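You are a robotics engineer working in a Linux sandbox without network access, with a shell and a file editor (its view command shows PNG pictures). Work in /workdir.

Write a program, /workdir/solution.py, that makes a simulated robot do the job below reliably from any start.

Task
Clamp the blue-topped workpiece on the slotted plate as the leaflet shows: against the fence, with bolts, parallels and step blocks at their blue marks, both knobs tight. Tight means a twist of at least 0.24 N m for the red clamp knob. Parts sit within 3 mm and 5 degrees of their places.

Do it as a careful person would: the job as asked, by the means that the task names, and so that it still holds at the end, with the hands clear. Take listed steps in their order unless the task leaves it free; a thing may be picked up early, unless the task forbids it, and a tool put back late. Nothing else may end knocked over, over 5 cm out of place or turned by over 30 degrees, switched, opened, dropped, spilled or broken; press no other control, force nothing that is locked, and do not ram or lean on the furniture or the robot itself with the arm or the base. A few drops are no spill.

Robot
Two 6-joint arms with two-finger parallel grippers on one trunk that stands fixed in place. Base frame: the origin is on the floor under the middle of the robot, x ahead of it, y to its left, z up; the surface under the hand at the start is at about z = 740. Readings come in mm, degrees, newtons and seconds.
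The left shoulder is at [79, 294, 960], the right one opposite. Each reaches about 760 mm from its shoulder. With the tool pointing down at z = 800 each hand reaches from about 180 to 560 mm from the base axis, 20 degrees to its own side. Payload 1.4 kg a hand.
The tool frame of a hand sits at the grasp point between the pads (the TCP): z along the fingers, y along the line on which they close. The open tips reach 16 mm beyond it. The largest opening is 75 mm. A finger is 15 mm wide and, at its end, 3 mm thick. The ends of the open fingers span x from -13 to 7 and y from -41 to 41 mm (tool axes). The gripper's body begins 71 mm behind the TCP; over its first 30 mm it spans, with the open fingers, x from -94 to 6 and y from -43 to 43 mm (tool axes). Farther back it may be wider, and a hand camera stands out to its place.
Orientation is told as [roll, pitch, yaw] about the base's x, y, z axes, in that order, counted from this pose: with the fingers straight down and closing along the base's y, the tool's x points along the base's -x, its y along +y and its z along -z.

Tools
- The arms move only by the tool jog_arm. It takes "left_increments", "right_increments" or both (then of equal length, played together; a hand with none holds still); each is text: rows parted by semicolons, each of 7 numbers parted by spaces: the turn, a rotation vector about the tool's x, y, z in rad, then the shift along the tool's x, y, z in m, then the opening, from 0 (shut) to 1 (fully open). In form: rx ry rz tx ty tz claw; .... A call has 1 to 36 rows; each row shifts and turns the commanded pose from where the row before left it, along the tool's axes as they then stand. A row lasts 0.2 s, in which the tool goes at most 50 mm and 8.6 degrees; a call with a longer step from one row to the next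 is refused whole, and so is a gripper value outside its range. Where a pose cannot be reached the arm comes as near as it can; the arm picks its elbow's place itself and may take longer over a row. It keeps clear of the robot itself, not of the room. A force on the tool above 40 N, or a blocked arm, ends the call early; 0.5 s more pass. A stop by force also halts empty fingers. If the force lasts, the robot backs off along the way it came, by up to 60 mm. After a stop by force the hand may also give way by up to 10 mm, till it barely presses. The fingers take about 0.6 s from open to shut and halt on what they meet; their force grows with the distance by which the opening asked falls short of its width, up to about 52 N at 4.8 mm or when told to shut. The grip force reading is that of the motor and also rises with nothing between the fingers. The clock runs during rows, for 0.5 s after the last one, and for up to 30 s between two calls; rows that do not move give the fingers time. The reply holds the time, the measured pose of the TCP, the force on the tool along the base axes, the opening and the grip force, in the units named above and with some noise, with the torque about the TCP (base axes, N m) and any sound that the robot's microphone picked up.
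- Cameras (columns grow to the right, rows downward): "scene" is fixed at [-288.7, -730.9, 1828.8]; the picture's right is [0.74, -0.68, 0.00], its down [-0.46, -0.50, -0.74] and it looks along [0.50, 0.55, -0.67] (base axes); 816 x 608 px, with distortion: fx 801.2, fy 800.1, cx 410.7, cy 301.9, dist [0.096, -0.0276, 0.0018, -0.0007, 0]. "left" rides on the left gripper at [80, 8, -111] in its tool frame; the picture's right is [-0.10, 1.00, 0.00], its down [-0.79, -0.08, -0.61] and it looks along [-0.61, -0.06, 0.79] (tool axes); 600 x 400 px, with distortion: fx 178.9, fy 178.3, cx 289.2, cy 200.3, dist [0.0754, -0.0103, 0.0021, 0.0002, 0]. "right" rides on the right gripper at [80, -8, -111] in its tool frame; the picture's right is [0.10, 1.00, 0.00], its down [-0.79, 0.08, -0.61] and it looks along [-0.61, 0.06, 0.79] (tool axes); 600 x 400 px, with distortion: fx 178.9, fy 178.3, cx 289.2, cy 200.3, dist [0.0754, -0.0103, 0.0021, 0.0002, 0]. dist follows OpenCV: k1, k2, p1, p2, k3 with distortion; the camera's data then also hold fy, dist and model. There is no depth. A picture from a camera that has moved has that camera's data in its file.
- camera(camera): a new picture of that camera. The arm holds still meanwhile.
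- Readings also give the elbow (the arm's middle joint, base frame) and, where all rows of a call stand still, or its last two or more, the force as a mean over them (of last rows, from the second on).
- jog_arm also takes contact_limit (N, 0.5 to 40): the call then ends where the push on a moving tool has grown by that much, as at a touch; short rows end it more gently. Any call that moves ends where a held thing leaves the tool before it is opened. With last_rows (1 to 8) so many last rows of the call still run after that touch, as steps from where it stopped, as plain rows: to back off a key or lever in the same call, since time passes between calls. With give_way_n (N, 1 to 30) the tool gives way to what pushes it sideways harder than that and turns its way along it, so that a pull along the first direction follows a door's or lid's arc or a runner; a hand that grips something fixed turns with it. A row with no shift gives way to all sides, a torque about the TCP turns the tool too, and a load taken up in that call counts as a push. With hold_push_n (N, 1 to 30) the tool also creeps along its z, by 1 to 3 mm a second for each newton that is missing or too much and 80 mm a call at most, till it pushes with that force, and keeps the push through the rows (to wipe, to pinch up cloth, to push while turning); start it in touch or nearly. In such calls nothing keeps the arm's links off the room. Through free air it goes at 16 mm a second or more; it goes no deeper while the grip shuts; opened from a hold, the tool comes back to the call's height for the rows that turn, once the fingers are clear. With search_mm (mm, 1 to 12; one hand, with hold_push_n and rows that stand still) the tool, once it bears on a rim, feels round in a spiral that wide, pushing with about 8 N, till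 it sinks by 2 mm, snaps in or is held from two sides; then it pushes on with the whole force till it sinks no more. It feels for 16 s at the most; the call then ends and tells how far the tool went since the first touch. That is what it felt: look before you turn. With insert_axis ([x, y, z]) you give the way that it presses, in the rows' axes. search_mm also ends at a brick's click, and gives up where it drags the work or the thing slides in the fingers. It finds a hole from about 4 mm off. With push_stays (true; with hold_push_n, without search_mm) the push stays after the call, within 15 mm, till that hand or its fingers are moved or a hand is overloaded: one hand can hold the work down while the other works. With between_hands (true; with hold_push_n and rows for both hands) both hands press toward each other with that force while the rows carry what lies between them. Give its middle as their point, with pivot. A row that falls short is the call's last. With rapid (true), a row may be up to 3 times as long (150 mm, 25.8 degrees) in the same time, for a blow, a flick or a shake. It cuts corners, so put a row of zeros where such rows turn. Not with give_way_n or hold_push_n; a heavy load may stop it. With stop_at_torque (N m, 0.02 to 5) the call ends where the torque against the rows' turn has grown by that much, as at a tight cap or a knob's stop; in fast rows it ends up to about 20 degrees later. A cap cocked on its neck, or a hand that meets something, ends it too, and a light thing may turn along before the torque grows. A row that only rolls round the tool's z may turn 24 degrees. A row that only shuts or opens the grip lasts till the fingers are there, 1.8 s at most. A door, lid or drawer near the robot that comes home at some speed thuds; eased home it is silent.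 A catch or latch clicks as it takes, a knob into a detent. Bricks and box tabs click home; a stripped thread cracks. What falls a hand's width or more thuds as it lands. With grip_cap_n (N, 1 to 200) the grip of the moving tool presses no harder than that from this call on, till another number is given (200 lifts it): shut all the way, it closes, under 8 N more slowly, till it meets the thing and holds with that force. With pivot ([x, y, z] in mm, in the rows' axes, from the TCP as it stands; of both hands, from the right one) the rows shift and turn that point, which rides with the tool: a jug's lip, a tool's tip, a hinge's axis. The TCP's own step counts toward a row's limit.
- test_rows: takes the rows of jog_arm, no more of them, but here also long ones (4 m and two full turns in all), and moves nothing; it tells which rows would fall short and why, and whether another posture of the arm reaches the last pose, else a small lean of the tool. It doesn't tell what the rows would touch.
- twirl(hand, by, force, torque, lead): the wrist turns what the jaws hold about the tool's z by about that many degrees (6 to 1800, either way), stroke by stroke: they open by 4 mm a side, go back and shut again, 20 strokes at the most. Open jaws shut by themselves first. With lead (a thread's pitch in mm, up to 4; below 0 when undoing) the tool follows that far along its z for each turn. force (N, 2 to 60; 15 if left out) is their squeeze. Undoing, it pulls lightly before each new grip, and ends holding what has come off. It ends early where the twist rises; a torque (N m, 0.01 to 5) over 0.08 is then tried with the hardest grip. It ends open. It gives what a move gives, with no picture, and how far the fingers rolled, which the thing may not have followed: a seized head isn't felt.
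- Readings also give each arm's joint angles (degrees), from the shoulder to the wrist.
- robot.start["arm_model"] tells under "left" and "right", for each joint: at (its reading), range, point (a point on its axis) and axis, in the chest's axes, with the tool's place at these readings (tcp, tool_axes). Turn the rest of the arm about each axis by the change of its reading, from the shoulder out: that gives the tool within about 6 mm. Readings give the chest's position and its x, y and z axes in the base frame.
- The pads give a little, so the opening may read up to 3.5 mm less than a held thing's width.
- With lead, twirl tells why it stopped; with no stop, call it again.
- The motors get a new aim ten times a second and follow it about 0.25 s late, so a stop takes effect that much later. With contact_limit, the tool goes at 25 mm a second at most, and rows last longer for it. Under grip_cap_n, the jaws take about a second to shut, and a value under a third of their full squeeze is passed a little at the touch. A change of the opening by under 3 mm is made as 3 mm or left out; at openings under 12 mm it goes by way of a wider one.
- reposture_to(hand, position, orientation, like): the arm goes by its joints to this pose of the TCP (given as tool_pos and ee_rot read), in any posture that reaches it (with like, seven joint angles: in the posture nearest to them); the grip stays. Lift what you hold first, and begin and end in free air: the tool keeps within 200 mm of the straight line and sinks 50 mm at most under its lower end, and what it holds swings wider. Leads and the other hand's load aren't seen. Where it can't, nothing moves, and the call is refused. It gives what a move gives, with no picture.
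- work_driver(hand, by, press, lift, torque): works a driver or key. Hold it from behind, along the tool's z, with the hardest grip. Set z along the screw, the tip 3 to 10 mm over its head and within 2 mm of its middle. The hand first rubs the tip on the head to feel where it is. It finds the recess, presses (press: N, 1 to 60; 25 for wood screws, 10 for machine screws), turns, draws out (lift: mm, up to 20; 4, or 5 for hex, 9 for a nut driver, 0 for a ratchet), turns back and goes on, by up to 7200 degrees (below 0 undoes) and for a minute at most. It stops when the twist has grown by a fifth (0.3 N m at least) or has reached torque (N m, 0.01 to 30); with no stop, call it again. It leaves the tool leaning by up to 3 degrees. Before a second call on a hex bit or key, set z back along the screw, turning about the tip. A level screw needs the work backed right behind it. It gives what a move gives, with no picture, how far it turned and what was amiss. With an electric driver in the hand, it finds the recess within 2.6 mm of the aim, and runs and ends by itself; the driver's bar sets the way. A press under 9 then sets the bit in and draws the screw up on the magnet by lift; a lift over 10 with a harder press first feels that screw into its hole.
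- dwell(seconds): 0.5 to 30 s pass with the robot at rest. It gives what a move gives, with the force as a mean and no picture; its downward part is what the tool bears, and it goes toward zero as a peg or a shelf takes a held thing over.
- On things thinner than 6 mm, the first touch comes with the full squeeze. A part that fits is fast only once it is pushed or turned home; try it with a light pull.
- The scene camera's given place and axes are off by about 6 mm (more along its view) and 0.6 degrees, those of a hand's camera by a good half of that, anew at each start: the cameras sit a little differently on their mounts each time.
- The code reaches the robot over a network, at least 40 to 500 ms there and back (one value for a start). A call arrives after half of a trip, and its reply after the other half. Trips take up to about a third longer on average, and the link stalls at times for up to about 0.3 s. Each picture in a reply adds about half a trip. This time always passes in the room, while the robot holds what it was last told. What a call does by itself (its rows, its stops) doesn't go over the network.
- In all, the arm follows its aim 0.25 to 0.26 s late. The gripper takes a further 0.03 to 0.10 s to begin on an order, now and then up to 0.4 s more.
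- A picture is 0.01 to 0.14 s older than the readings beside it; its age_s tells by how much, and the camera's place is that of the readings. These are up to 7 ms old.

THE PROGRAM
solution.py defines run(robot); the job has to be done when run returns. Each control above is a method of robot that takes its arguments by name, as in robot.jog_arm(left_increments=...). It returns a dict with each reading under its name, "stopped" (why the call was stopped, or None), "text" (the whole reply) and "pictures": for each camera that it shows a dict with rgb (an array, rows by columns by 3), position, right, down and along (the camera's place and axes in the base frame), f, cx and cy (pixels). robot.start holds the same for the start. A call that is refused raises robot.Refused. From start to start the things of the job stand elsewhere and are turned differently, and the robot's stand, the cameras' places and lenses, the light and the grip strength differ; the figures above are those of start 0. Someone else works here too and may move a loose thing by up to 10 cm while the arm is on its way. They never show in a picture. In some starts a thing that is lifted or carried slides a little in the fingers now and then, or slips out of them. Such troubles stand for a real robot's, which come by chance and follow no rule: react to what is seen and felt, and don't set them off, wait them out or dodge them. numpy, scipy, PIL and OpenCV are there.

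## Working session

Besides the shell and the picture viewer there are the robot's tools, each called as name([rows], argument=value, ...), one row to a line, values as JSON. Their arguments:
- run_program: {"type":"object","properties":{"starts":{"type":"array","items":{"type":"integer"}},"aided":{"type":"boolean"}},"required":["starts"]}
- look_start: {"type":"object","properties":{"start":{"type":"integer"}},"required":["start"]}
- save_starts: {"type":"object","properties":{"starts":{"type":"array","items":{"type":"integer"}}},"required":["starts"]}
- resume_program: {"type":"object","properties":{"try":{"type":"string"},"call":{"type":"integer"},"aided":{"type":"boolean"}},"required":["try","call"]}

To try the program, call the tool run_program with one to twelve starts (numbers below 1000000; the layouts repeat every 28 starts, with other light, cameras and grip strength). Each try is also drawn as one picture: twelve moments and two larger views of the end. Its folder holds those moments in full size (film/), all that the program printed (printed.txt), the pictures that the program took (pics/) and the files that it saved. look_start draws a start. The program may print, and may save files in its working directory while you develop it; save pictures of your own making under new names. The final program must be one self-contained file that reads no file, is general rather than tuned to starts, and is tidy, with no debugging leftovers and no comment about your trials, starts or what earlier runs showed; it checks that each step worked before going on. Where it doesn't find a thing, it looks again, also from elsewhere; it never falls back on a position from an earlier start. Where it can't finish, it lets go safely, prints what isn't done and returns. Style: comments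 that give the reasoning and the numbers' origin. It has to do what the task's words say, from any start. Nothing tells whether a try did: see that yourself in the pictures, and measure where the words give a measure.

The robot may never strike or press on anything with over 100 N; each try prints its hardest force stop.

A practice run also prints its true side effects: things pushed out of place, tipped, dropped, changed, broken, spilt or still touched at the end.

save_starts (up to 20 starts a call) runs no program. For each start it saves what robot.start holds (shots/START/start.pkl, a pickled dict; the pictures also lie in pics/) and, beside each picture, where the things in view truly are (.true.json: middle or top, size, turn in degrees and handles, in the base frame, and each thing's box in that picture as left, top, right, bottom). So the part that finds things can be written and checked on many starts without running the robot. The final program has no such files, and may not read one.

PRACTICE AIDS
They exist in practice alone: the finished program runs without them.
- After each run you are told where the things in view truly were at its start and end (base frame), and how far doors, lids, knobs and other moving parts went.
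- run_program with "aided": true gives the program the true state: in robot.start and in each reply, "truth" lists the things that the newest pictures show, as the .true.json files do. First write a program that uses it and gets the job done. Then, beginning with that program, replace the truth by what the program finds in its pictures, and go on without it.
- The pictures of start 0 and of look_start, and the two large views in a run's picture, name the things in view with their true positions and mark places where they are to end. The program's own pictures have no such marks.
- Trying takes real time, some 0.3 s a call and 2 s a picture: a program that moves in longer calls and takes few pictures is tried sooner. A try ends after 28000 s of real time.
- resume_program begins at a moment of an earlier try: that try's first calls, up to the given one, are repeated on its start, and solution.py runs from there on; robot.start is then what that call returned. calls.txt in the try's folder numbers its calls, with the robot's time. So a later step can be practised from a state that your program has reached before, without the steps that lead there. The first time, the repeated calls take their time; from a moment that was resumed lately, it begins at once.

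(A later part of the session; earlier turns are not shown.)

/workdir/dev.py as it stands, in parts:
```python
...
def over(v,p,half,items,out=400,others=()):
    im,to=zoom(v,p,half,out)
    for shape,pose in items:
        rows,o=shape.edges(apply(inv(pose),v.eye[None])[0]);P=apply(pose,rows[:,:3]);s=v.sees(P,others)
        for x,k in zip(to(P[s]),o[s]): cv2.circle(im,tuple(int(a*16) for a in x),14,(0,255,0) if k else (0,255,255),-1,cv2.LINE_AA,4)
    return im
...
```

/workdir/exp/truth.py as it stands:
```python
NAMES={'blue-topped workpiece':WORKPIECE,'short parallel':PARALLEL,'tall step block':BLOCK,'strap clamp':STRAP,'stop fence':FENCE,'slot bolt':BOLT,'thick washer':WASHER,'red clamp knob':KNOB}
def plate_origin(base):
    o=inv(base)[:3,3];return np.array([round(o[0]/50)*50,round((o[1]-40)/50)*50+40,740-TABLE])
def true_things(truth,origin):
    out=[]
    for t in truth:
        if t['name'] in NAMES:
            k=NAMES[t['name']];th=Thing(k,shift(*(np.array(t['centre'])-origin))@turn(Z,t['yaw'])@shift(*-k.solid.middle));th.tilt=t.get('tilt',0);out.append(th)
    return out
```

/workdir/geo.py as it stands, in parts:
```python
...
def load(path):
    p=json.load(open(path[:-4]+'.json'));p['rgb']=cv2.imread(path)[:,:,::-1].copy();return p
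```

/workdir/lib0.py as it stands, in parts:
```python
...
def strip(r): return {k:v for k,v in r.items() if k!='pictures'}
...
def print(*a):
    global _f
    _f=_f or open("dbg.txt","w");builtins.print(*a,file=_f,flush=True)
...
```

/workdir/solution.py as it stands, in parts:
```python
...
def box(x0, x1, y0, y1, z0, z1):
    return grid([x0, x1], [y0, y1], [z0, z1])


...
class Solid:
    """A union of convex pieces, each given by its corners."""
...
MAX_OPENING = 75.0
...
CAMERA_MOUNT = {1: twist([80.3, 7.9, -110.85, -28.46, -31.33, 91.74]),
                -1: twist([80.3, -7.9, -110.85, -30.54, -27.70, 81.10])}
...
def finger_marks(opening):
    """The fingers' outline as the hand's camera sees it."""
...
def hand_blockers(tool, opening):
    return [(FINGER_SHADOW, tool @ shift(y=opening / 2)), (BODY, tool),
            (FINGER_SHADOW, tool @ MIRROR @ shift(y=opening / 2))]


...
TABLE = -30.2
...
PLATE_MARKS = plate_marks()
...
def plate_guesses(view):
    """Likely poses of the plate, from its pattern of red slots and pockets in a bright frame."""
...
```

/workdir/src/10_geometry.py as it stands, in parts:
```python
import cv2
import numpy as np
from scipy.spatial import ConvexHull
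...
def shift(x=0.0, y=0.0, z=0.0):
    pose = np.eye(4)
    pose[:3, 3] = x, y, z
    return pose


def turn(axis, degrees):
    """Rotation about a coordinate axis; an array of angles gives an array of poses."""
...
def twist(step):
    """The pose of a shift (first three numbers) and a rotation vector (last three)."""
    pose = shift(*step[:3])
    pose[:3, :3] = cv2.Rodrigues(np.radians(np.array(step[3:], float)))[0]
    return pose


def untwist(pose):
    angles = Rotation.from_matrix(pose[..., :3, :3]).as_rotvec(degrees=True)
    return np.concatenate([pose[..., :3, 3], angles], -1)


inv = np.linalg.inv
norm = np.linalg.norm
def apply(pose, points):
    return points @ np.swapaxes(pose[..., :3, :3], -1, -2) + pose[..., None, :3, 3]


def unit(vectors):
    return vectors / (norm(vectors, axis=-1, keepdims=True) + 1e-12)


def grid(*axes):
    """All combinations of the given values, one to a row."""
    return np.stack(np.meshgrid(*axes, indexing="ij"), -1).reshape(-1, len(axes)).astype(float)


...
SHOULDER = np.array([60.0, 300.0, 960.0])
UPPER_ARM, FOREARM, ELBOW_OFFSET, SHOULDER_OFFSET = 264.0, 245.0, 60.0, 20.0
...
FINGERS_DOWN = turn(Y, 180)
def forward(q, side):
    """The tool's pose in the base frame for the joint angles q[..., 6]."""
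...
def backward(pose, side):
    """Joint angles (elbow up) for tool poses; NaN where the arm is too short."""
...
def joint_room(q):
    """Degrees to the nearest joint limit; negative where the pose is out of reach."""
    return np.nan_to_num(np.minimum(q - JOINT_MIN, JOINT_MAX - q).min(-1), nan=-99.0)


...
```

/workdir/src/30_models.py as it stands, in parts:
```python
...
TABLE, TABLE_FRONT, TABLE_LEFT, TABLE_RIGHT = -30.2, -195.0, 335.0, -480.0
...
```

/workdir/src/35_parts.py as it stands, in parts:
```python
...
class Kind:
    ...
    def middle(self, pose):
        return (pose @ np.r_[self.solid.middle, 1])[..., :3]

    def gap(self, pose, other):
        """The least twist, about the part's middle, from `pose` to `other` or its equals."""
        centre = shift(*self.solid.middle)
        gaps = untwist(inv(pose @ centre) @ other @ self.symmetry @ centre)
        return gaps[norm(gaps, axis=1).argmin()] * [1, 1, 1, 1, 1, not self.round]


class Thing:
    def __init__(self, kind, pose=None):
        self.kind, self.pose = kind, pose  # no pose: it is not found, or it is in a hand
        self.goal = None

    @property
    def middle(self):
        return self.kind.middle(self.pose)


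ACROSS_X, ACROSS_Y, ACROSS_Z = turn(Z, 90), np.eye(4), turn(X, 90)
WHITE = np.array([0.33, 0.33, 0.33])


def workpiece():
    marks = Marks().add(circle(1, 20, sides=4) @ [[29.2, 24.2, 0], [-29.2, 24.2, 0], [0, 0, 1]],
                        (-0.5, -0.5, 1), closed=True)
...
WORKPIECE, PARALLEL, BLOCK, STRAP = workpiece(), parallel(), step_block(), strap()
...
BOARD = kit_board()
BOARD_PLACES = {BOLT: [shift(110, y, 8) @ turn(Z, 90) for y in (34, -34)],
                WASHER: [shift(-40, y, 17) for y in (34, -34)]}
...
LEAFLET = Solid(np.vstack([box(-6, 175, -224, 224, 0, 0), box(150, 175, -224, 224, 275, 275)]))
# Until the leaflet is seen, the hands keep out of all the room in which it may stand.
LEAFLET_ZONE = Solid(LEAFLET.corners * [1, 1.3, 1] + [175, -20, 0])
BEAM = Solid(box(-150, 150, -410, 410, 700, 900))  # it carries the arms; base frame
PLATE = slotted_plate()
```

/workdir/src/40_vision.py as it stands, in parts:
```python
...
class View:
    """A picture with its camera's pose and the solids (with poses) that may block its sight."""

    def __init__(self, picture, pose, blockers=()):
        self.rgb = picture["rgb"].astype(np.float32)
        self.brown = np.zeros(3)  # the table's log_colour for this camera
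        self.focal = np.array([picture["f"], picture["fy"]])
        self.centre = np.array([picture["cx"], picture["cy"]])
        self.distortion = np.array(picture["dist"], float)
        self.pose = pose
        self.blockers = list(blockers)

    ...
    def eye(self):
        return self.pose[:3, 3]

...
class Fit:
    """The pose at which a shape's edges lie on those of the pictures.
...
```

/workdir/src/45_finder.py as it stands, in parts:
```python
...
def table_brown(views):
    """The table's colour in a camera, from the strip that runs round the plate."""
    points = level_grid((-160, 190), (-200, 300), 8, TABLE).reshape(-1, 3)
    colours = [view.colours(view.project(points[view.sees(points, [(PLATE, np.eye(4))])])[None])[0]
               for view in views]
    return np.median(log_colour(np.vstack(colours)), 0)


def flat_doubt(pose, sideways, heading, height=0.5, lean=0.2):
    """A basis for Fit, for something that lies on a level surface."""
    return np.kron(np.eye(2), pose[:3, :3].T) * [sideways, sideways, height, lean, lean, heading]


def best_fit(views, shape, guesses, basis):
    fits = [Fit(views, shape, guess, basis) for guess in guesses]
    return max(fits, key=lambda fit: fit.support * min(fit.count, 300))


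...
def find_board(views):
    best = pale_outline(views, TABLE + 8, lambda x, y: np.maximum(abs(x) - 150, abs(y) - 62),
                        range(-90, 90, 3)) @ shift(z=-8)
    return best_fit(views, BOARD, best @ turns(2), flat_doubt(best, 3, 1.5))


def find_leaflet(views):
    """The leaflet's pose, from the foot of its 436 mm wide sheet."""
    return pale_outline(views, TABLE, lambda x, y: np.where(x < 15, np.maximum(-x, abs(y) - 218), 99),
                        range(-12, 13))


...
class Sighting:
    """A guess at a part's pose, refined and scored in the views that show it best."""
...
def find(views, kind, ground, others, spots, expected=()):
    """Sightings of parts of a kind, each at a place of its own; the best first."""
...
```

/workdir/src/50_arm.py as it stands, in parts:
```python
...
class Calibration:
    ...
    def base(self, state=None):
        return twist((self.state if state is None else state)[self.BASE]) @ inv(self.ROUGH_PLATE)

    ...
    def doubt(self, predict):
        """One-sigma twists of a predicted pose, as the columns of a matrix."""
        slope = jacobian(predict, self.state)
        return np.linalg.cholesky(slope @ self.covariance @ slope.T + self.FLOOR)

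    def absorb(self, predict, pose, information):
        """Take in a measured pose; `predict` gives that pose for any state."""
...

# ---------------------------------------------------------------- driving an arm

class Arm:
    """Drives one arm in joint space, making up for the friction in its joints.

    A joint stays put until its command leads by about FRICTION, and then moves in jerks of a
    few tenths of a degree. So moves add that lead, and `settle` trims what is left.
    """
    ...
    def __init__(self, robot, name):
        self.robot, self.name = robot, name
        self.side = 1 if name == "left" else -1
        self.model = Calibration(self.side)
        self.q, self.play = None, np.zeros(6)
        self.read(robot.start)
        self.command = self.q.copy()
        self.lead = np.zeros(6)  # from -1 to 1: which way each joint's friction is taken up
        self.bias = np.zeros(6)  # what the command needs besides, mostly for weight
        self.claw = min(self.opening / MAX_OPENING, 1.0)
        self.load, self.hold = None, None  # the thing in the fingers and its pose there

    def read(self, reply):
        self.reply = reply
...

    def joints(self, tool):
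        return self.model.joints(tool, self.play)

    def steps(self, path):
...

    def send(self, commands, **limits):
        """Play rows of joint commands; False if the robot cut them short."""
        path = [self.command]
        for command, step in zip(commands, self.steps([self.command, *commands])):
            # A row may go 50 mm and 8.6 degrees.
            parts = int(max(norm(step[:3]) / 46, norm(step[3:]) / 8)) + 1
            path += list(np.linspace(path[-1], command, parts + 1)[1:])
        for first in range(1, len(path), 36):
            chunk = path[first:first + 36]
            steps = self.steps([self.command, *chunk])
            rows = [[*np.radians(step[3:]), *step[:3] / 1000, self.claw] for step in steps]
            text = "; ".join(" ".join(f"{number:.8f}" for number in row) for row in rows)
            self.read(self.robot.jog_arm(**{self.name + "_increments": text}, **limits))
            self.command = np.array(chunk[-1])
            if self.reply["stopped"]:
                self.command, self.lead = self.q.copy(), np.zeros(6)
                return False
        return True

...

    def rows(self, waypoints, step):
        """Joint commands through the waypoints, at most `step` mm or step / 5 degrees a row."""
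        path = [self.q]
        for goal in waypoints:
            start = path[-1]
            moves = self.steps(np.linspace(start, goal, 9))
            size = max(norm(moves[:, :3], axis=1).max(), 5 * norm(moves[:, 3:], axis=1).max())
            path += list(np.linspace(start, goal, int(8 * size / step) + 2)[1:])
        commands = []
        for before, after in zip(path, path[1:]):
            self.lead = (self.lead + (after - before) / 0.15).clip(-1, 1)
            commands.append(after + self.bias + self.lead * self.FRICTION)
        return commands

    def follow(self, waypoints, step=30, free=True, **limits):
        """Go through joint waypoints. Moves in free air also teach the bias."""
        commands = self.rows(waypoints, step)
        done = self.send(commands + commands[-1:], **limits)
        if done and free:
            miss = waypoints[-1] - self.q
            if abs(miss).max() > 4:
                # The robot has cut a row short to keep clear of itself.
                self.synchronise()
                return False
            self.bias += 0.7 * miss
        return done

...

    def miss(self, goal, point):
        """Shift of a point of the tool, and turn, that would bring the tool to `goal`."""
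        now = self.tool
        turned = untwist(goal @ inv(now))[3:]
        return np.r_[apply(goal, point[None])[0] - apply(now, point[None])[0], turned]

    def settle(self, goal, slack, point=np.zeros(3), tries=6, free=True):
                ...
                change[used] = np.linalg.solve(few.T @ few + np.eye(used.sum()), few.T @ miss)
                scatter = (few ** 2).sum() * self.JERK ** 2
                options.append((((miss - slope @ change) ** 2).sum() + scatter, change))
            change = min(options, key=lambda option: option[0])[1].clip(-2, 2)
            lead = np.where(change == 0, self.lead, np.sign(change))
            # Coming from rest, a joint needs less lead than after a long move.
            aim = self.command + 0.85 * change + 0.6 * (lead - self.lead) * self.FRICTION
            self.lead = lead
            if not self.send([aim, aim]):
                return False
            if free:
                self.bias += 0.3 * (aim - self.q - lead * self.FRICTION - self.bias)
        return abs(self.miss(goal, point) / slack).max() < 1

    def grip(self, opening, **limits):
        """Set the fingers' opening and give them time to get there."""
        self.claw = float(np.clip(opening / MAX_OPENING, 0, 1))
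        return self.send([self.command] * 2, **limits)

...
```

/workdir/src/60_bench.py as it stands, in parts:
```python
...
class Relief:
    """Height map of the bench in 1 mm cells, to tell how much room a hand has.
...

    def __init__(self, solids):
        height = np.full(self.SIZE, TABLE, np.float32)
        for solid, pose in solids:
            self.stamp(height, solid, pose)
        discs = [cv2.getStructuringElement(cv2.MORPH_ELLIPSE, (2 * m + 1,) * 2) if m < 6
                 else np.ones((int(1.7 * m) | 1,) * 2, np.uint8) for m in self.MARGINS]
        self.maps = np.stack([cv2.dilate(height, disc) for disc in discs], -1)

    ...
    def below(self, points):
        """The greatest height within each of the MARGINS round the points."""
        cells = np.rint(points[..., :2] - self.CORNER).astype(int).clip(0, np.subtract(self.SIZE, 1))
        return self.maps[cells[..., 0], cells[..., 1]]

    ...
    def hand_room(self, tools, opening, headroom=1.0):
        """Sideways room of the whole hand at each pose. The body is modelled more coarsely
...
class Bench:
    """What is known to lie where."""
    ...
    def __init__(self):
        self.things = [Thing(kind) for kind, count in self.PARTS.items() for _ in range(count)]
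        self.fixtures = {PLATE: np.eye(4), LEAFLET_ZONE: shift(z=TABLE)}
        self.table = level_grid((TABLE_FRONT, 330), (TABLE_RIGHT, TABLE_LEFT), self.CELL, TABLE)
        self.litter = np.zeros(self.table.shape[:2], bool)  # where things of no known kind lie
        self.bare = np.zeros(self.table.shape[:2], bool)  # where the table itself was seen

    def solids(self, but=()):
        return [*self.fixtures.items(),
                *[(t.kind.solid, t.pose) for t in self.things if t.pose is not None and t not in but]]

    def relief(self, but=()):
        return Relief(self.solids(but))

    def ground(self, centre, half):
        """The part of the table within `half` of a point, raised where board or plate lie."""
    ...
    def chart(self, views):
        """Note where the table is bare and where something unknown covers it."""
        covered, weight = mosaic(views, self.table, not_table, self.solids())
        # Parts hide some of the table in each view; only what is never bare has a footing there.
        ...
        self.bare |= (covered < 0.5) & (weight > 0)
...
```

```bash
cd /workdir && python - <<'E'
p='/workdir/src/50_arm.py';s=open(p).read()
s=s.replace('''# ---------------------------------------------------------------- driving an arm

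class Arm:''','''# ---------------------------------------------------------------- driving an arm

class Mishap(Exception):
    """A step did not go as planned; the message tells how."""


class Arm:''')
s=s.replace('''        self.load, self.hold = None, None  # the thing in the fingers and its pose there
''','''        self.load, self.hold = None, None  # the thing in the fingers and its pose there
        self.brown = np.zeros(3)  # the table's colour in this hand's camera
''')
a=s.index("    def send(self");b=s.index("    def rows(self")
s=s[:a]+'''    def send(self, commands):
        """Play rows of joint commands."""
        path = [self.command]
        for command, step in zip(commands, self.steps([self.command, *commands])):
            # A row may go 50 mm and 8.6 degrees.
            parts = int(max(norm(step[:3]) / 46, norm(step[3:]) / 8)) + 1
            path += list(np.linspace(path[-1], command, parts + 1)[1:])
        for first in range(1, len(path), 36):
            chunk = path[first:first + 36]
            steps = self.steps([self.command, *chunk])
            rows = [[*np.radians(step[3:]), *step[:3] / 1000, self.claw] for step in steps]
            text = "; ".join(" ".join(f"{number:.8f}" for number in row) for row in rows)
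            self.read(self.robot.jog_arm(**{self.name + "_increments": text}))
            self.command = np.array(chunk[-1])
            if why := self.reply["stopped"]:
                self.synchronise()
                raise Mishap(f"the {self.name} arm was stopped ({why})")

    def synchronise(self):
        """Make the robot's commanded pose a known one again."""
        pose = forward(self.q, self.side)
        angles = Rotation.from_matrix((pose @ FINGERS_DOWN)[:3, :3]).as_euler("xyz", True)
        self.command, self.lead = self.q.copy(), np.zeros(6)
        with contextlib.suppress(self.robot.Refused):
            self.read(self.robot.reposture_to(hand=self.name, position=pose[:3, 3].tolist(),
                                              orientation=angles.tolist()))

'''+s[b:]
a=s.index("    def follow(self");b=s.index("    def miss(self")
s=s[:a]+'''    def follow(self, waypoints, step=30, free=True):
        """Go through joint waypoints. Moves in free air also teach the bias."""
        commands = self.rows(waypoints, step)
        self.send(commands + commands[-1:])
        miss = waypoints[-1] - self.q
        if free and abs(miss).max() > 4:
            self.synchronise()
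            raise Mishap(f"the {self.name} arm fell short of its aim")
        if free:
            self.bias += 0.7 * miss

    def line(self, goal, step=12, free=True):
        """Go straight to a tool pose."""
        start = self.tool
        move = untwist(inv(start) @ goal)
        shares = np.linspace(0, 1, int(norm(move * [1, 1, 1, 3, 3, 3]) / 12) + 2)[1:]
        path = self.joints(np.array([start @ twist(move * share) for share in shares]))
        if joint_room(path).min() < 0:
            raise Mishap(f"a pose is out of the {self.name} arm's reach")
        self.follow(path, step, free)

'''+s[b:]
s=s.replace('''            if not self.send([aim, aim]):
                return False
''','''            self.send([aim, aim])
''')
s=s.replace('''    def grip(self, opening, **limits):''','''    def grip(self, opening):''').replace("        return self.send([self.command] * 2, **limits)","        self.send([self.command] * 2)")
open(p,'w').write(s)

p='/workdir/src/10_geometry.py';s=open(p).read()
s=s.replace("import cv2\n","import contextlib\n\nimport cv2\n",1)
open(p,'w').write(s)

p='/workdir/src/60_bench.py';s=open(p).read()
s=s.replace('''        self.fixtures = {PLATE: np.eye(4), LEAFLET_ZONE: shift(z=TABLE)}
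''','''        self.fixtures = {PLATE: np.eye(4)}
        self.zones = {LEAFLET_ZONE: np.eye(4), TALL_ZONE: np.eye(4)}  # these bar hands, not sight
''')
s=s.replace('''    def relief(self, but=()):
        return Relief(self.solids(but))
''','''    def relief(self, but=(), floor=TABLE):
        return Relief([*self.solids(but), *self.zones.items()], floor)
''')
s=s.replace('''    def __init__(self, solids):
        height = np.full(self.SIZE, TABLE, np.float32)''','''    def __init__(self, solids, floor):
        height = np.full(self.SIZE, floor, np.float32)''')
open(p,'w').write(s)

p='/workdir/src/35_parts.py';s=open(p).read()
s=s.replace('''# Until the leaflet is seen, the hands keep out of all the room in which it may stand.
LEAFLET_ZONE = Solid(LEAFLET.corners * [1, 1.3, 1] + [175, -20, 0])
''','''# Until the bench is surveyed, the hands keep out of the room in which the leaflet may stand,
# and above the bolts, which are the tallest parts.
LEAFLET_ZONE = Solid(LEAFLET.corners * [1, 1.3, 1] + [175, -20, TABLE])
TALL_ZONE = Solid(box(TABLE_FRONT, 330, TABLE_RIGHT, TABLE_LEFT, TABLE, TABLE + 86))
''')
open(p,'w').write(s)
p='/workdir/src/40_vision.py';s=open(p).read()
s=s.replace("""    def __init__(self, picture, pose, blockers=()):
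        self.rgb = picture["rgb"].astype(np.float32)
        self.brown = np.zeros(3)  # the table's log_colour for this camera
""","""    def __init__(self, picture, pose, blockers=(), brown=0):
        self.rgb = picture["rgb"].astype(np.float32)
        self.brown = brown  # the table's log_colour for this camera
""")
open(p,'w').write(s)
E
git mv src/70_eyes.py src/70_rig.py 2>/dev/null || mv src/70_eyes.py src/70_rig.py
cat > src/70_rig.py <<'E'


# ---------------------------------------------------------------- looking and getting about

PARKED = np.array([-35.0, 0.0, 100.0, 75.0, 90.0, -30.0])  # out to the arm's own side
CRUISE = TABLE + 46  # above any part that someone may have put in the way


def hand_poses(headings, tilts):
    """Tool orientations with level closing axis: turned about z, then the fingers tipped forward."""
    pairs = grid(headings, tilts)
    return turn(Z, pairs[:, 0]) @ FINGERS_DOWN @ turn(Y, -pairs[:, 1]), pairs


def comfort(q, slack=0):
    """A cost that grows near the joints' limits; infinite where the arm has no room to trim,
    is nearly straight, or brings the hand's camera close to its own foot or upper arm."""
    room = np.minimum(joint_room(q), np.nan_to_num(q[..., 2], nan=0) - 25)
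    q = np.nan_to_num(q) * [0, 1, 1, 1, 1, 1]
    camera = (forward(q, 1) @ CAMERA_MOUNT[1])[..., :3, 3] - SHOULDER - [SHOULDER_OFFSET, 0, 0]
    upper_arm = turn(Y, q[..., 1])[..., :3, 2]
    nearest = upper_arm * (camera * upper_arm).sum(-1, keepdims=True).clip(-60, UPPER_ARM)
    return np.where((room > 3 - slack) & (norm(camera - nearest, axis=-1) > 95 - 3 * slack),
                    8 / np.maximum(room, 3), np.inf)


def joint_path(waypoints):
    """Points about two degrees apart on the straight joint moves through the waypoints."""
    return np.vstack([np.linspace(a, b, int(abs(b - a).max() / 2) + 2)
                      for a, b in zip(waypoints, waypoints[1:])])


class Rig:
    """The two arms with their cameras, and the bench as far as it is known."""

    def __init__(self, robot):
        self.arms = [Arm(robot, "left"), Arm(robot, "right")]
        self.bench = Bench()

    def other(self, arm):
        return self.arms[arm is self.arms[0]]

    def snap(self, arm, search=False):
        """Take a picture and, where it shows enough of the plate, calibrate the arm by it."""
        picture, model = arm.picture(), arm.model

        def plate_in_camera(state):
            return inv(model.tool(arm.q, arm.play, state) @ model.mount(state))

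        def view():
            blockers = hand_blockers(arm.tool, arm.opening)
            return View(picture, inv(plate_in_camera(model.state)), blockers, arm.brown)

        others = self.bench.solids()[1:]
        if arm.load:
            others.append((arm.load.kind.solid, arm.tool @ arm.hold))
        first = view()
        if search:
            loose = np.diag([6, 6, 10, 3, 3, 2.0])
            fit = best_fit([first], PLATE_MARKS, plate_guesses(first), loose)
            fit = Fit([first], PLATE_MARKS, fit.pose, loose)
        else:
            fit = Fit([first], PLATE_MARKS, np.eye(4), 1.5 * model.doubt(plate_in_camera), others)
        locked = fit.count > 150 and fit.support > 0.5
        if locked:
            model.absorb(plate_in_camera, inv(first.pose) @ fit.pose, fit.information)
        result = view()
        result.locked, result.plate = locked, fit
        return result

    def see_fingers(self, arm):
        """Find how the camera sits on its mount, from the fingers' outline."""
        model = arm.model

        def hand_in_camera(state):
            return inv(model.mount(state))

        view = View(arm.picture(), model.mount())
        basis = 1.5 * model.doubt(hand_in_camera)
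        fit = Fit([view], finger_marks(arm.opening), np.eye(4), basis)
        if fit.support > 0.5:
            model.absorb(hand_in_camera, inv(view.pose) @ fit.pose, fit.information)

    def calibrate(self, arm):
        """Find the plate, then learn the arm's errors from views of it all round."""
        self.other(arm).follow([PARKED], 34)
        for x, y in ((330, 130), (300, 40), (380, 200), (260, 130)):
            arm.follow([backward(shift(x, arm.side * y, 965) @ FINGERS_DOWN, arm.side)], 34)
            arm.synchronise()
            for opening in (25, MAX_OPENING):
                arm.grip(opening)
                self.see_fingers(arm)
            if self.snap(arm, search=True).locked:
                break
        else:
            raise Mishap("the slotted plate was not found")
        self.bench.zones[BEAM] = arm.model.base()
        views = []
        for heading, tilt, distance in ((0, 20, 270), (-25, 35, 250), (-60, 20, 230),
                                        (35, 15, 220), (-20, 50, 200)):
            for view in self.look(arm, (0, 0, 0), distance, heading=heading * arm.side, tilt=tilt):
                views.append(view if view.locked else self.snap(arm, search=True))
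        arm.brown[:] = table_brown(views)

    def room(self, arm, relief, tools, headroom):
        """Sideways room of the hand and its load."""
        room = relief.hand_room(tools, arm.opening, headroom)
        if arm.load:
            room = np.minimum(room, relief.room(apply(tools @ arm.hold, arm.load.kind.skin), headroom))
        return room

    def rise(self, arm, q, height):
        """Waypoints from q upward; aslant where the arm cannot go straight up."""
        tool = arm.model.tool(q)
        shoulder = apply(arm.model.base(), SHOULDER[None] * [1, arm.side, 1])[0]
        inward = unit((shoulder - tool[:3, 3]) * [1, 1, 0])
        for slant in (0, 0.4, -0.4, 0.9, -0.9):
            offsets = np.outer(np.linspace(0, height, height // 25 + 2), slant * inward + [0, 0, 1])
            path = arm.joints(np.array([shift(*offset) @ tool for offset in offsets[1:]]))
            if np.isfinite(comfort(path, 2)).all():
                return list(path)
        return []

    def route(self, arm, goal):
        """The lowest way to the joint angles `goal` that has room, or else the roomiest."""
        relief, options = self.bench.relief(floor=CRUISE), []
        between = np.r_[(arm.q[0] + goal[0]) / 2, 10, 95, 70, 90, (arm.q[5] + goal[5]) / 2]
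        for height, detour in [(h, []) for h in (0, 20, 45, 75, 110, 160)] + [(75, [between])]:
            up, down = ([q, *self.rise(arm, q, height)] if height else [q] for q in (arm.q, goal))
            path = joint_path([up[-1], *detour, down[-1]])
            room = self.room(arm, relief, arm.model.tool(path), 7)
            # Each end has been judged by itself, so only the way between them counts.
            away = np.minimum(abs(path - arm.q).max(1), abs(path - goal).max(1)) > 1.5
            faults = (room[away] < 5).sum() + 3 * np.isinf(comfort(path[away], 3)).sum()
            options.append((faults, [*up[1:], *detour, *down[::-1]]))
            if not faults:
                break
        return min(options, key=lambda option: option[0])[1]

    def travel(self, arm, goal):
        """Go to the joint angles `goal`, with the other arm out of the way."""
        if goal is not PARKED and abs(self.other(arm).q - PARKED).max() > 10:
            self.travel(self.other(arm), PARKED)
        arm.follow(self.route(arm, goal), 34)

    def viewpoint(self, arm, point, distance, radius=40, heading=None, tilt=0, avoid=()):
        """Joint angles from which the camera sees `point` clear of the fingers, or None.

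        The line of sight is about `tilt` from the vertical, and unlike those of the views in
        `avoid`.
        """
        poses, pairs = hand_poses(np.arange(-180, 180, 15), np.arange(-30, 61, 10))
        # Between the picture's upper edge and the fingertips there are 44 degrees of free sight.
        half = min(np.degrees(np.arctan(radius / distance)), 21)
        down = np.tan(np.radians(np.linspace(half - 5, 35 - half, 3)))
        rays = unit(np.array([(-x, y, 1) for x in down for y in (-0.45, 0, 0.45)]))
        mount = arm.model.mount()[:3, 3]
        tools = np.repeat(poses, len(rays), 0)
        pairs, rays = np.repeat(pairs, len(rays), 0), np.tile(rays, (len(poses), 1))
        sight = np.einsum("nij,nj->ni", tools[:, :3, :3], rays)
        tools[:, :3, 3] = point - distance * sight - tools[:, :3, :3] @ mount
        q = arm.joints(tools)
        cost = comfort(q) + abs(np.nan_to_num(q) - arm.q).max(1) / 120 + abs(rays[:, 1])
        cost += abs(np.degrees(np.arccos(-sight[:, 2].clip(-1, 1))) - tilt) / 15
        if heading is not None:
            cost += abs((pairs[:, 0] - heading + 180) % 360 - 180) / 20
        for view in avoid:
            cost += 4 * np.exp(-(norm(sight - unit(point - view.eye), axis=1) / 0.5) ** 2)
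        best = np.argsort(cost)[:min(300, np.isfinite(cost).sum())]
        best = best[self.room(arm, self.bench.relief(floor=CRUISE), tools[best], 10) >= 12]
        return q[best[0]] if len(best) else None

    def look(self, arm, point, distance, **wishes):
        """A list with one view of the point; it is empty where the arm has no view of it."""
        for extra in (0, 30, 70, 130):
            q = self.viewpoint(arm, np.array(point, float), distance + extra, **wishes)
            if q is not None:
                self.travel(arm, q)
                return [self.snap(arm)]
        return []
E
cat > src/75_scout.py <<'E'


# ---------------------------------------------------------------- finding the parts

class Scout:
    """Finds the parts and keeps track of them."""

    # Table points that together show each arm's half of the bench; more for a second round.
    TOURS = [{1: [(-140, 40), (-130, 230), (0, 280), (150, 250), (140, 70)],
              -1: [(-140, -120), (-140, -310), (-20, -280), (110, -290), (100, -170)]},
             {1: [(-120, 140), (-60, 320), (60, 200), (100, 320), (230, 290), (120, 0)],
              -1: [(-120, -30), (-80, -220), (-100, -400), (30, -390), (30, -210), (190, -330),
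                   (130, -90)]}]
    # Scores of true parts lie above these, from afar and from close by; look-alikes stay below.
    LIKELY, SURE = 0.65, 0.9

    def __init__(self, rig):
        self.rig, self.bench = rig, rig.bench

    def tour(self, arm, number):
        return [view for x, y in self.TOURS[number % 2][arm.side]
                for view in self.rig.look(arm, (x, y, TABLE), 230, radius=90)]

    def survey(self):
        """Calibrate the arms and find the fixtures and the parts."""
        bench, views = self.bench, []
        for arm in self.rig.arms:
            self.rig.calibrate(arm)
            views += self.tour(arm, 0)
        bench.fixtures[LEAFLET] = find_leaflet(views)
        del bench.zones[LEAFLET_ZONE]
        board = find_board(views)
        if board.support > 0.3:
            bench.fixtures[BOARD] = board.pose
        missing = self.assign(views, bench.things, np.zeros(3), 500)
        if missing:
            views += self.tour(self.rig.arms[1], 1) + self.tour(self.rig.arms[0], 1)
            self.assign(views, missing, np.zeros(3), 500)
        bench.chart(views)
        del bench.zones[TALL_ZONE]

    def sightings(self, views, kind, centre, half, spots, but, expected=()):
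        board = self.bench.fixtures.get(BOARD)
        places = [board @ place for place in BOARD_PLACES.get(kind, []) if board is not None]
        places = [pose for pose in places if norm((kind.middle(pose) - centre)[:2]) < half]
        # The board is left out, as its sleeves and sockets are modelled without their holes.
        others = [(solid, pose) for solid, pose in self.bench.solids(but) if solid is not BOARD]
        found = find(views, kind, self.bench.ground(centre, half), others, spots, [*expected, *places])
        return [s for s in found if not any(
            t.overlaps(s) for t in self.bench.things if t.pose is not None and t not in but)]

    def assign(self, views, things, centre, half):
        """Give the things the best sightings round a point; returns those that got none."""
        kinds = dict.fromkeys(thing.kind for thing in things)
        found = [s for kind in kinds for s in self.sightings(views, kind, centre, half, 6, things)]
        missing = list(things)
        for sighting in sorted(found, key=lambda s: -s.score):
            takers = [thing for thing in missing if thing.kind is sighting.kind]
            taken = any(thing.overlaps(sighting) for thing in things if thing not in missing)
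            if takers and not taken and sighting.score > self.LIKELY:
                takers[0].pose = sighting.pose
                missing.remove(takers[0])
        return missing

    def views_of(self, point, distance, radius, count):
        """Views of a point from different sides, by the nearer arm if it can."""
        views = []
        for arm in sorted(self.rig.arms, key=lambda arm: norm(arm.shoulder - point)):
            while len(views) < count:
                more = self.rig.look(arm, point, distance, radius=radius, tilt=35, avoid=views)
                if not more:
                    break
                views += more
        return views

    def inspect(self, thing):
        """Look closely at where a thing should be; True if it is there, with its pose renewed."""
        kind, centre = thing.kind, thing.middle
        views = self.views_of(centre, 140, kind.solid.radius, 2)
        found = self.sightings(views, kind, centre, 35, 2, [thing], [thing.pose])
        others = self.bench.solids([thing])
        for level in found[:2]:
            # It may also lean on something.
            tilted = Sighting(views, kind, level.pose, flat_doubt(level.pose, 3, 4, 4, 9), others)
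            tilted.score -= 0.12
            found.append(tilted)
        best = max(found, key=lambda sighting: sighting.score, default=None)
        if best and best.score > self.SURE:
            thing.pose = best.pose
        return bool(best) and best.score > self.SURE

    def locate(self, thing):
        """Make sure of a thing's pose; if it has gone, search round its place and then all over."""
        last = None if thing.pose is None else thing.middle
        for attempt in range(4):
            if thing.pose is not None and self.inspect(thing):
                return
            thing.pose = None
            if last is not None and attempt < 2:
                views = self.views_of(last * [1, 1, 0] + [0, 0, TABLE], 230, 90, 3)
                self.assign(views, [thing], last, 150)
            else:
                views = [view for arm in self.rig.arms for view in self.tour(arm, attempt)]
                self.assign(views, [thing], np.zeros(3), 500)
        if thing.pose is None or not self.inspect(thing):
            raise Mishap(f"a {thing.kind.name} was not found")
E
python - <<'E'
p='/workdir/src/35_parts.py';s=open(p).read()
s=s.replace('''        return self.kind.middle(self.pose)


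ACROSS''','''        return self.kind.middle(self.pose)

    def overlaps(self, other):
        """Whether another part, as it was sighted, would reach well into this one."""
        depth = self.kind.solid.distance(apply(inv(self.pose) @ other.pose, other.kind.skin))
        return (depth < -2).mean() > 0.04 or norm(self.middle - other.middle) < 9


ACROSS''')
open(p,'w').write(s)
p='/workdir/src/50_arm.py';s=open(p).read()
s=s.replace('''    def joints(self, tool):
        return self.model.joints(tool, self.play)
''','''    @property
    def shoulder(self):
        return apply(self.model.base(), SHOULDER[None] * [1, self.side, 1])[0]

    def joints(self, tool):
        return self.model.joints(tool, self.play)
''')
open(p,'w').write(s)
p='/workdir/src/70_rig.py';s=open(p).read()
s=s.replace('''        shoulder = apply(arm.model.base(), SHOULDER[None] * [1, arm.side, 1])[0]
        inward = unit((shoulder - tool[:3, 3]) * [1, 1, 0])''','''        inward = unit((arm.shoulder - tool[:3, 3]) * [1, 1, 0])''')
open(p,'w').write(s)
E
cat > exp/log.py <<'E'
import pickle, builtins, time as _time, traceback, functools
_f=open('dbg.txt','w')
np.set_printoptions(precision=2,suppress=True,linewidth=220)
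def dbg(*a): builtins.print(*a,file=_f,flush=True)
SNAPS=[];_n=[0];TRUTH={};CALLS=[0];NOW=[0.]
class Spy:
    """counts calls, keeps truth"""
    def __init__(s,r): s._r=r;s.start=r.start;s.Refused=r.Refused;s._note(r.start)
    def _note(s,rep):
        NOW[0]=rep.get('time_s',NOW[0])
        if rep.get('truth'): TRUTH['last']=rep['truth']
        for t in rep.get('truth') or []: TRUTH[t['name'],tuple(t['centre'])]=t
    def __getattr__(s,n):
        if n.startswith('_'): raise AttributeError(n)
        f=getattr(s._r,n)
        def g(**kw):
            CALLS[0]+=1;rep=f(**kw);s._note(rep);return rep
        return g
_pic=Arm.picture
def _picture(self):
    _n[0]+=1;return _pic(self)
Arm.picture=_picture
_snap=Rig.snap
def _snapw(self,arm,**kw):
    v=_snap(self,arm,**kw);v.n=_n[0]
    SNAPS.append(dict(n=_n[0],call=CALLS[0],name=arm.name,pose=v.pose,tool=arm.tool,opening=arm.opening,base=arm.model.base(),q=arm.q,play=arm.play,locked=v.locked,hold=arm.hold,brown=arm.brown.copy(),load=arm.load and arm.load.kind.name,things=[(t.kind.name,t.pose) for t in self.bench.things],fixtures={n:self.bench.fixtures.get(s) for n,s in(('board',BOARD),('leaflet',LEAFLET))},truth=TRUTH.get('last')))
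    dbg('    snap',_n[0],arm.name[0],'t=%.0f'%NOW[0],'plate n=%d s=%.2f'%(v.plate.count,v.plate.support),untwist(v.plate.pose).round(1) if v.locked else 'UNLOCKED')
    return v
Rig.snap=_snapw
def dump(**kw): pickle.dump(dict(snaps=SNAPS,truth=[v for k,v in TRUTH.items() if k!='last'],**kw),open('log.pkl','wb'))
_send=Arm.send
def _sendw(self,commands,**kw):
    try: _send(self,commands,**kw)
    except Mishap as e: dbg('  !! MISHAP',e,self.q);raise
    extra=[l for l in self.reply['text'].split('\n') if not l.startswith(('left_','right_','time_s','chest','left joints allow','right joints allow')) and l.strip()]
    if extra or abs(self.q-commands[-1]).max()>4: dbg('  !! send',self.name,(self.q-commands[-1]),self.q,extra,self.reply[self.name+'_force'],'t=%.0f'%NOW[0])
Arm.send=_sendw
def P6(p): return 'None' if p is None else '(%.1f %.1f %.1f yaw %.1f tilt %.1f)'%(*p[:3,3],np.degrees(np.arctan2(p[1,0],p[0,0])),np.degrees(np.arccos(np.clip(p[2,2],-1,1))))
def vs_truth(rig,thing,pose=None):
    pose=thing.pose if pose is None else pose
    if pose is None or 'last' not in TRUTH: return ''
    T=[t for t in true_things(TRUTH['last'],plate_origin(rig.arms[0].model.base())) if t.kind is thing.kind]
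    if not T: return 'truth?'
    m=thing.kind.middle(pose);t=min(T,key=lambda t:norm(t.middle-m))
    return 'err %s yaw %.0f%s'%((m-t.middle).round(1),thing.kind.gap(t.pose,pose)[5],' T%d'%t.tilt if t.tilt else '')
_sightings=Scout.sightings
def _sightingsw(self,views,kind,*a,**k):
    S=_sightings(self,views,kind,*a,**k);dbg('   sightings',kind.name,[v.n for v in views][-3:],' | '.join('%.2f+%.2f %s'%(s.contrast,s.fit.support,s.middle.round()) for s in S[:4]));return S
Scout.sightings=_sightingsw
_inspect=Scout.inspect
def _inspectw(self,t):
    ok=_inspect(self,t);dbg('  inspect',t.kind.name,ok,P6(t.pose),vs_truth(self.rig,t),'cpu %.0f'%_time.process_time());return ok
Scout.inspect=_inspectw
E
cat > exp/e5.py <<'E'
def run(robot):
    rig=Rig(Spy(robot));scout=Scout(rig)
    try:
        scout.survey();dbg('survey done cpu %.0f'%_time.process_time(),'calls',CALLS[0])
        for t in sorted(rig.bench.things,key=lambda t:t.kind in(WORKPIECE,PARALLEL,BLOCK,STRAP)):
            try: scout.locate(t)
            except Mishap as e: dbg('MISHAP',e)
    except Exception: dbg(traceback.format_exc())
    finally: dump(litter=rig.bench.litter,bare=rig.bench.bare)
E
python build.py exp/log.py exp/truth.py exp/e5.py && python -c "
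import os;os.chdir('tmp');exec(open('/workdir/solution.py').read())"; cat geo.py | head -20
```

```text
import numpy as np, cv2, json, pickle
from scipy.spatial.transform import Rotation as Rot
R0=np.diag([-1.,1,-1])
def rpy2R(r): return Rot.from_euler('xyz',r,degrees=True).as_matrix()@R0
def R2rpy(R): return Rot.from_matrix(R@R0.T).as_euler('xyz',degrees=True)
def camKD(p):
    return np.array([[p['f'],0,p['cx']],[0,p['fy'],p['cy']],[0,0,1.]]),np.array(p['dist'],float)
def camR(p):
    R=np.array([p['right'],p['down'],p['along']],float).T
    u,_,vt=np.linalg.svd(R);return u@vt
def ray(p,uv):
    K,D=camKD(p)
    n=cv2.undistortPointsIter(np.array(uv,float).reshape(-1,1,2),K,D,None,None,(3,50,1e-9)).reshape(-1,2)
    d=np.c_[n,np.ones(len(n))]@camR(p).T
    return d/np.linalg.norm(d,axis=1)[:,None]
def onz(p,uv,z):
    d=ray(p,uv);o=np.array(p['position'],float)
    return o+d*((z-o[2])/d[:,2])[:,None]
def proj(p,X):
    K,D=camKD(p);X=(np.array(X,float).reshape(-1,3)-p['position'])@camR(p)
```

run_program(starts=[44,53,9], aided=true)

```text
start 44: the program ran to its end; ended at 238 s after 113 calls; force stops 0; side effects: none; picture: runs/017_start44/film.png
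truly, at the start (base frame, mm): stop fence middle [524.0, -359.0, 759.0], turned 150.0 degrees; blue-topped workpiece middle [347.0, 264.0, 750.0], turned -87.0 degrees; slot bolt middle [604.0, -225.0, 787.0], turned -95.0 degrees; short parallel middle [388.0, 133.0, 748.0], turned -66.0 degrees; tall step block middle [617.0, 113.0, 762.0], turned 107.0 degrees; strap clamp middle [542.0, 223.0, 745.0], turned -90.0 degrees; thick washer middle [455.0, -211.0, 759.0], turned -95.0 degrees; slot bolt middle [599.0, -292.0, 787.0], turned -95.0 degrees; short parallel middle [454.0, 231.0, 748.0], turned -92.0 degrees; tall step block middle [711.0, 261.0, 762.0], turned 53.0 degrees; strap clamp middle [603.0, 226.0, 745.0], turned -88.0 degrees; thick washer middle [449.0, -279.0, 759.0], turned -95.0 degrees; red clamp knob middle [409.0, -225.0, 758.0], turned 113.0 degrees; red clamp knob middle [349.0, -413.0, 752.0], turned -19.0 degrees; float bowl middle [260.0, 665.0, 766.0], turned 0.0 degrees; red sealing washer middle [330.0, 665.0, 758.0], turned 0.0 degrees
truly, at the end (base frame, mm): stop fence middle [524.0, -359.0, 759.0], turned 150.0 degrees; blue-topped workpiece middle [347.0, 264.0, 750.0], turned -87.0 degrees; slot bolt middle [604.0, -225.0, 787.0], turned -95.0 degrees; short parallel middle [388.0, 133.0, 748.0], turned -66.0 degrees; tall step block middle [625.0, 50.0, 762.0], turned 106.0 degrees; strap clamp middle [542.0, 223.0, 745.0], turned -90.0 degrees; thick washer middle [455.0, -211.0, 759.0], turned -95.0 degrees; slot bolt middle [599.0, -292.0, 787.0], turned -95.0 degrees; short parallel middle [454.0, 231.0, 748.0], turned -92.0 degrees; tall step block middle [711.0, 261.0, 762.0], turned 53.0 degrees; strap clamp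 middle [603.0, 226.0, 745.0], turned -88.0 degrees; thick washer middle [449.0, -279.0, 759.0], turned -95.0 degrees; red clamp knob middle [409.0, -225.0, 758.0], turned 113.0 degrees; red clamp knob middle [349.0, -413.0, 752.0], turned -19.0 degrees; bearing cap middle [378.0, -439.0, 746.0], turned -33.0 degrees; short gib strip middle [373.0, -536.0, 751.0], turned 0.0 degrees

start 53: the program ran to its end; ended at 513 s after 285 calls; force stops 0; side effects: none; picture: runs/017_start53/film.png
truly, at the start (base frame, mm): stop fence middle [649.0, -379.0, 761.0], turned 136.0 degrees; blue-topped workpiece middle [386.0, 238.0, 750.0], turned 173.0 degrees; slot bolt middle [685.0, -319.0, 787.0], turned -88.0 degrees; short parallel middle [354.0, 42.0, 748.0], turned 159.0 degrees; tall step block middle [643.0, -61.0, 762.0], turned -21.0 degrees; strap clamp middle [522.0, 152.0, 745.0], turned -18.0 degrees; thick washer middle [535.0, -326.0, 759.0], turned -88.0 degrees; slot bolt middle [688.0, -387.0, 787.0], turned -88.0 degrees; short parallel middle [476.0, 239.0, 748.0], turned 176.0 degrees; tall step block middle [651.0, 169.0, 762.0], turned -34.0 degrees; strap clamp middle [582.0, 232.0, 745.0], turned -83.0 degrees; thick washer middle [538.0, -394.0, 759.0], turned -88.0 degrees; red clamp knob middle [382.0, -233.0, 750.0], turned -144.0 degrees; red clamp knob middle [391.0, -292.0, 750.0], turned 7.0 degrees; float bowl middle [260.0, 615.0, 766.0], turned 0.0 degrees; red sealing washer middle [330.0, 615.0, 758.0], turned 0.0 degrees
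truly, at the end (base frame, mm): stop fence middle [649.0, -379.0, 761.0], turned 136.0 degrees; blue-topped workpiece middle [386.0, 238.0, 750.0], turned 173.0 degrees; slot bolt middle [685.0, -319.0, 787.0], turned -88.0 degrees; short parallel middle [354.0, 42.0, 748.0], turned 159.0 degrees; tall step block middle [643.0, -61.0, 762.0], turned -21.0 degrees; strap clamp middle [522.0, 152.0, 745.0], turned -18.0 degrees; thick washer middle [535.0, -326.0, 759.0], turned -88.0 degrees; slot bolt middle [688.0, -387.0, 787.0], turned -88.0 degrees; short parallel middle [476.0, 239.0, 748.0], turned 176.0 degrees; tall step block middle [651.0, 169.0, 762.0], turned -34.0 degrees; strap clamp middle [582.0, 232.0, 745.0], turned -83.0 degrees; thick washer middle [538.0, -394.0, 759.0], turned -88.0 degrees; red clamp knob middle [382.0, -233.0, 750.0], turned -144.0 degrees; red clamp knob middle [391.0, -292.0, 750.0], turned 7.0 degrees; milling setup leaflet middle [797.0, -26.0, 873.0], turned -90.0 degrees; short gib strip middle [373.0, -586.0, 751.0], turned 0.0 degrees

start 9: the program ran to its end; ended at 351 s after 145 calls; force stops 0; side effects: none; picture: runs/017_start9/film.png
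truly, at the start (base frame, mm): stop fence middle [572.0, -158.0, 763.0], turned -94.0 degrees; blue-topped workpiece middle [356.0, 236.0, 750.0], turned 45.0 degrees; slot bolt middle [627.0, -173.0, 787.0], turned -86.0 degrees; short parallel middle [368.0, 141.0, 748.0], turned -33.0 degrees; tall step block middle [637.0, 155.0, 762.0], turned 150.0 degrees; strap clamp middle [532.0, 274.0, 745.0], turned -86.0 degrees; thick washer middle [477.0, -183.0, 759.0], turned -86.0 degrees; slot bolt middle [632.0, -241.0, 787.0], turned -86.0 degrees; short parallel middle [451.0, 246.0, 748.0], turned -83.0 degrees; tall step block middle [760.0, 321.0, 762.0], turned 55.0 degrees; strap clamp middle [612.0, 255.0, 745.0], turned 137.0 degrees; thick washer middle [482.0, -251.0, 759.0], turned -86.0 degrees; red clamp knob middle [351.0, -57.0, 750.0], turned -36.0 degrees; red clamp knob middle [327.0, -211.0, 750.0], turned 135.0 degrees; short gib strip middle [373.0, -486.0, 751.0], turned 0.0 degrees; long gib strip middle [423.0, -498.0, 751.0], turned 0.0 degrees
truly, at the end (base frame, mm): stop fence middle [572.0, -158.0, 763.0], turned -94.0 degrees; blue-topped workpiece middle [356.0, 236.0, 750.0], turned 45.0 degrees; slot bolt middle [627.0, -173.0, 787.0], turned -84.0 degrees; short parallel middle [368.0, 141.0, 748.0], turned -33.0 degrees; tall step block middle [637.0, 155.0, 762.0], turned 150.0 degrees; strap clamp middle [532.0, 274.0, 745.0], turned -86.0 degrees; thick washer middle [477.0, -183.0, 759.0], turned -86.0 degrees; slot bolt middle [632.0, -241.0, 787.0], turned -86.0 degrees; short parallel middle [451.0, 246.0, 748.0], turned -83.0 degrees; tall step block middle [760.0, 321.0, 762.0], turned 55.0 degrees; strap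 clamp middle [612.0, 255.0, 745.0], turned 137.0 degrees; thick washer middle [482.0, -251.0, 759.0], turned -86.0 degrees; red clamp knob middle [351.0, -57.0, 750.0], turned -36.0 degrees; red clamp knob middle [327.0, -211.0, 750.0], turned 135.0 degrees; milling setup leaflet middle [792.0, 46.0, 873.0], turned -92.0 degrees; short gib strip middle [373.0, -486.0, 751.0], turned 0.0 degrees
```

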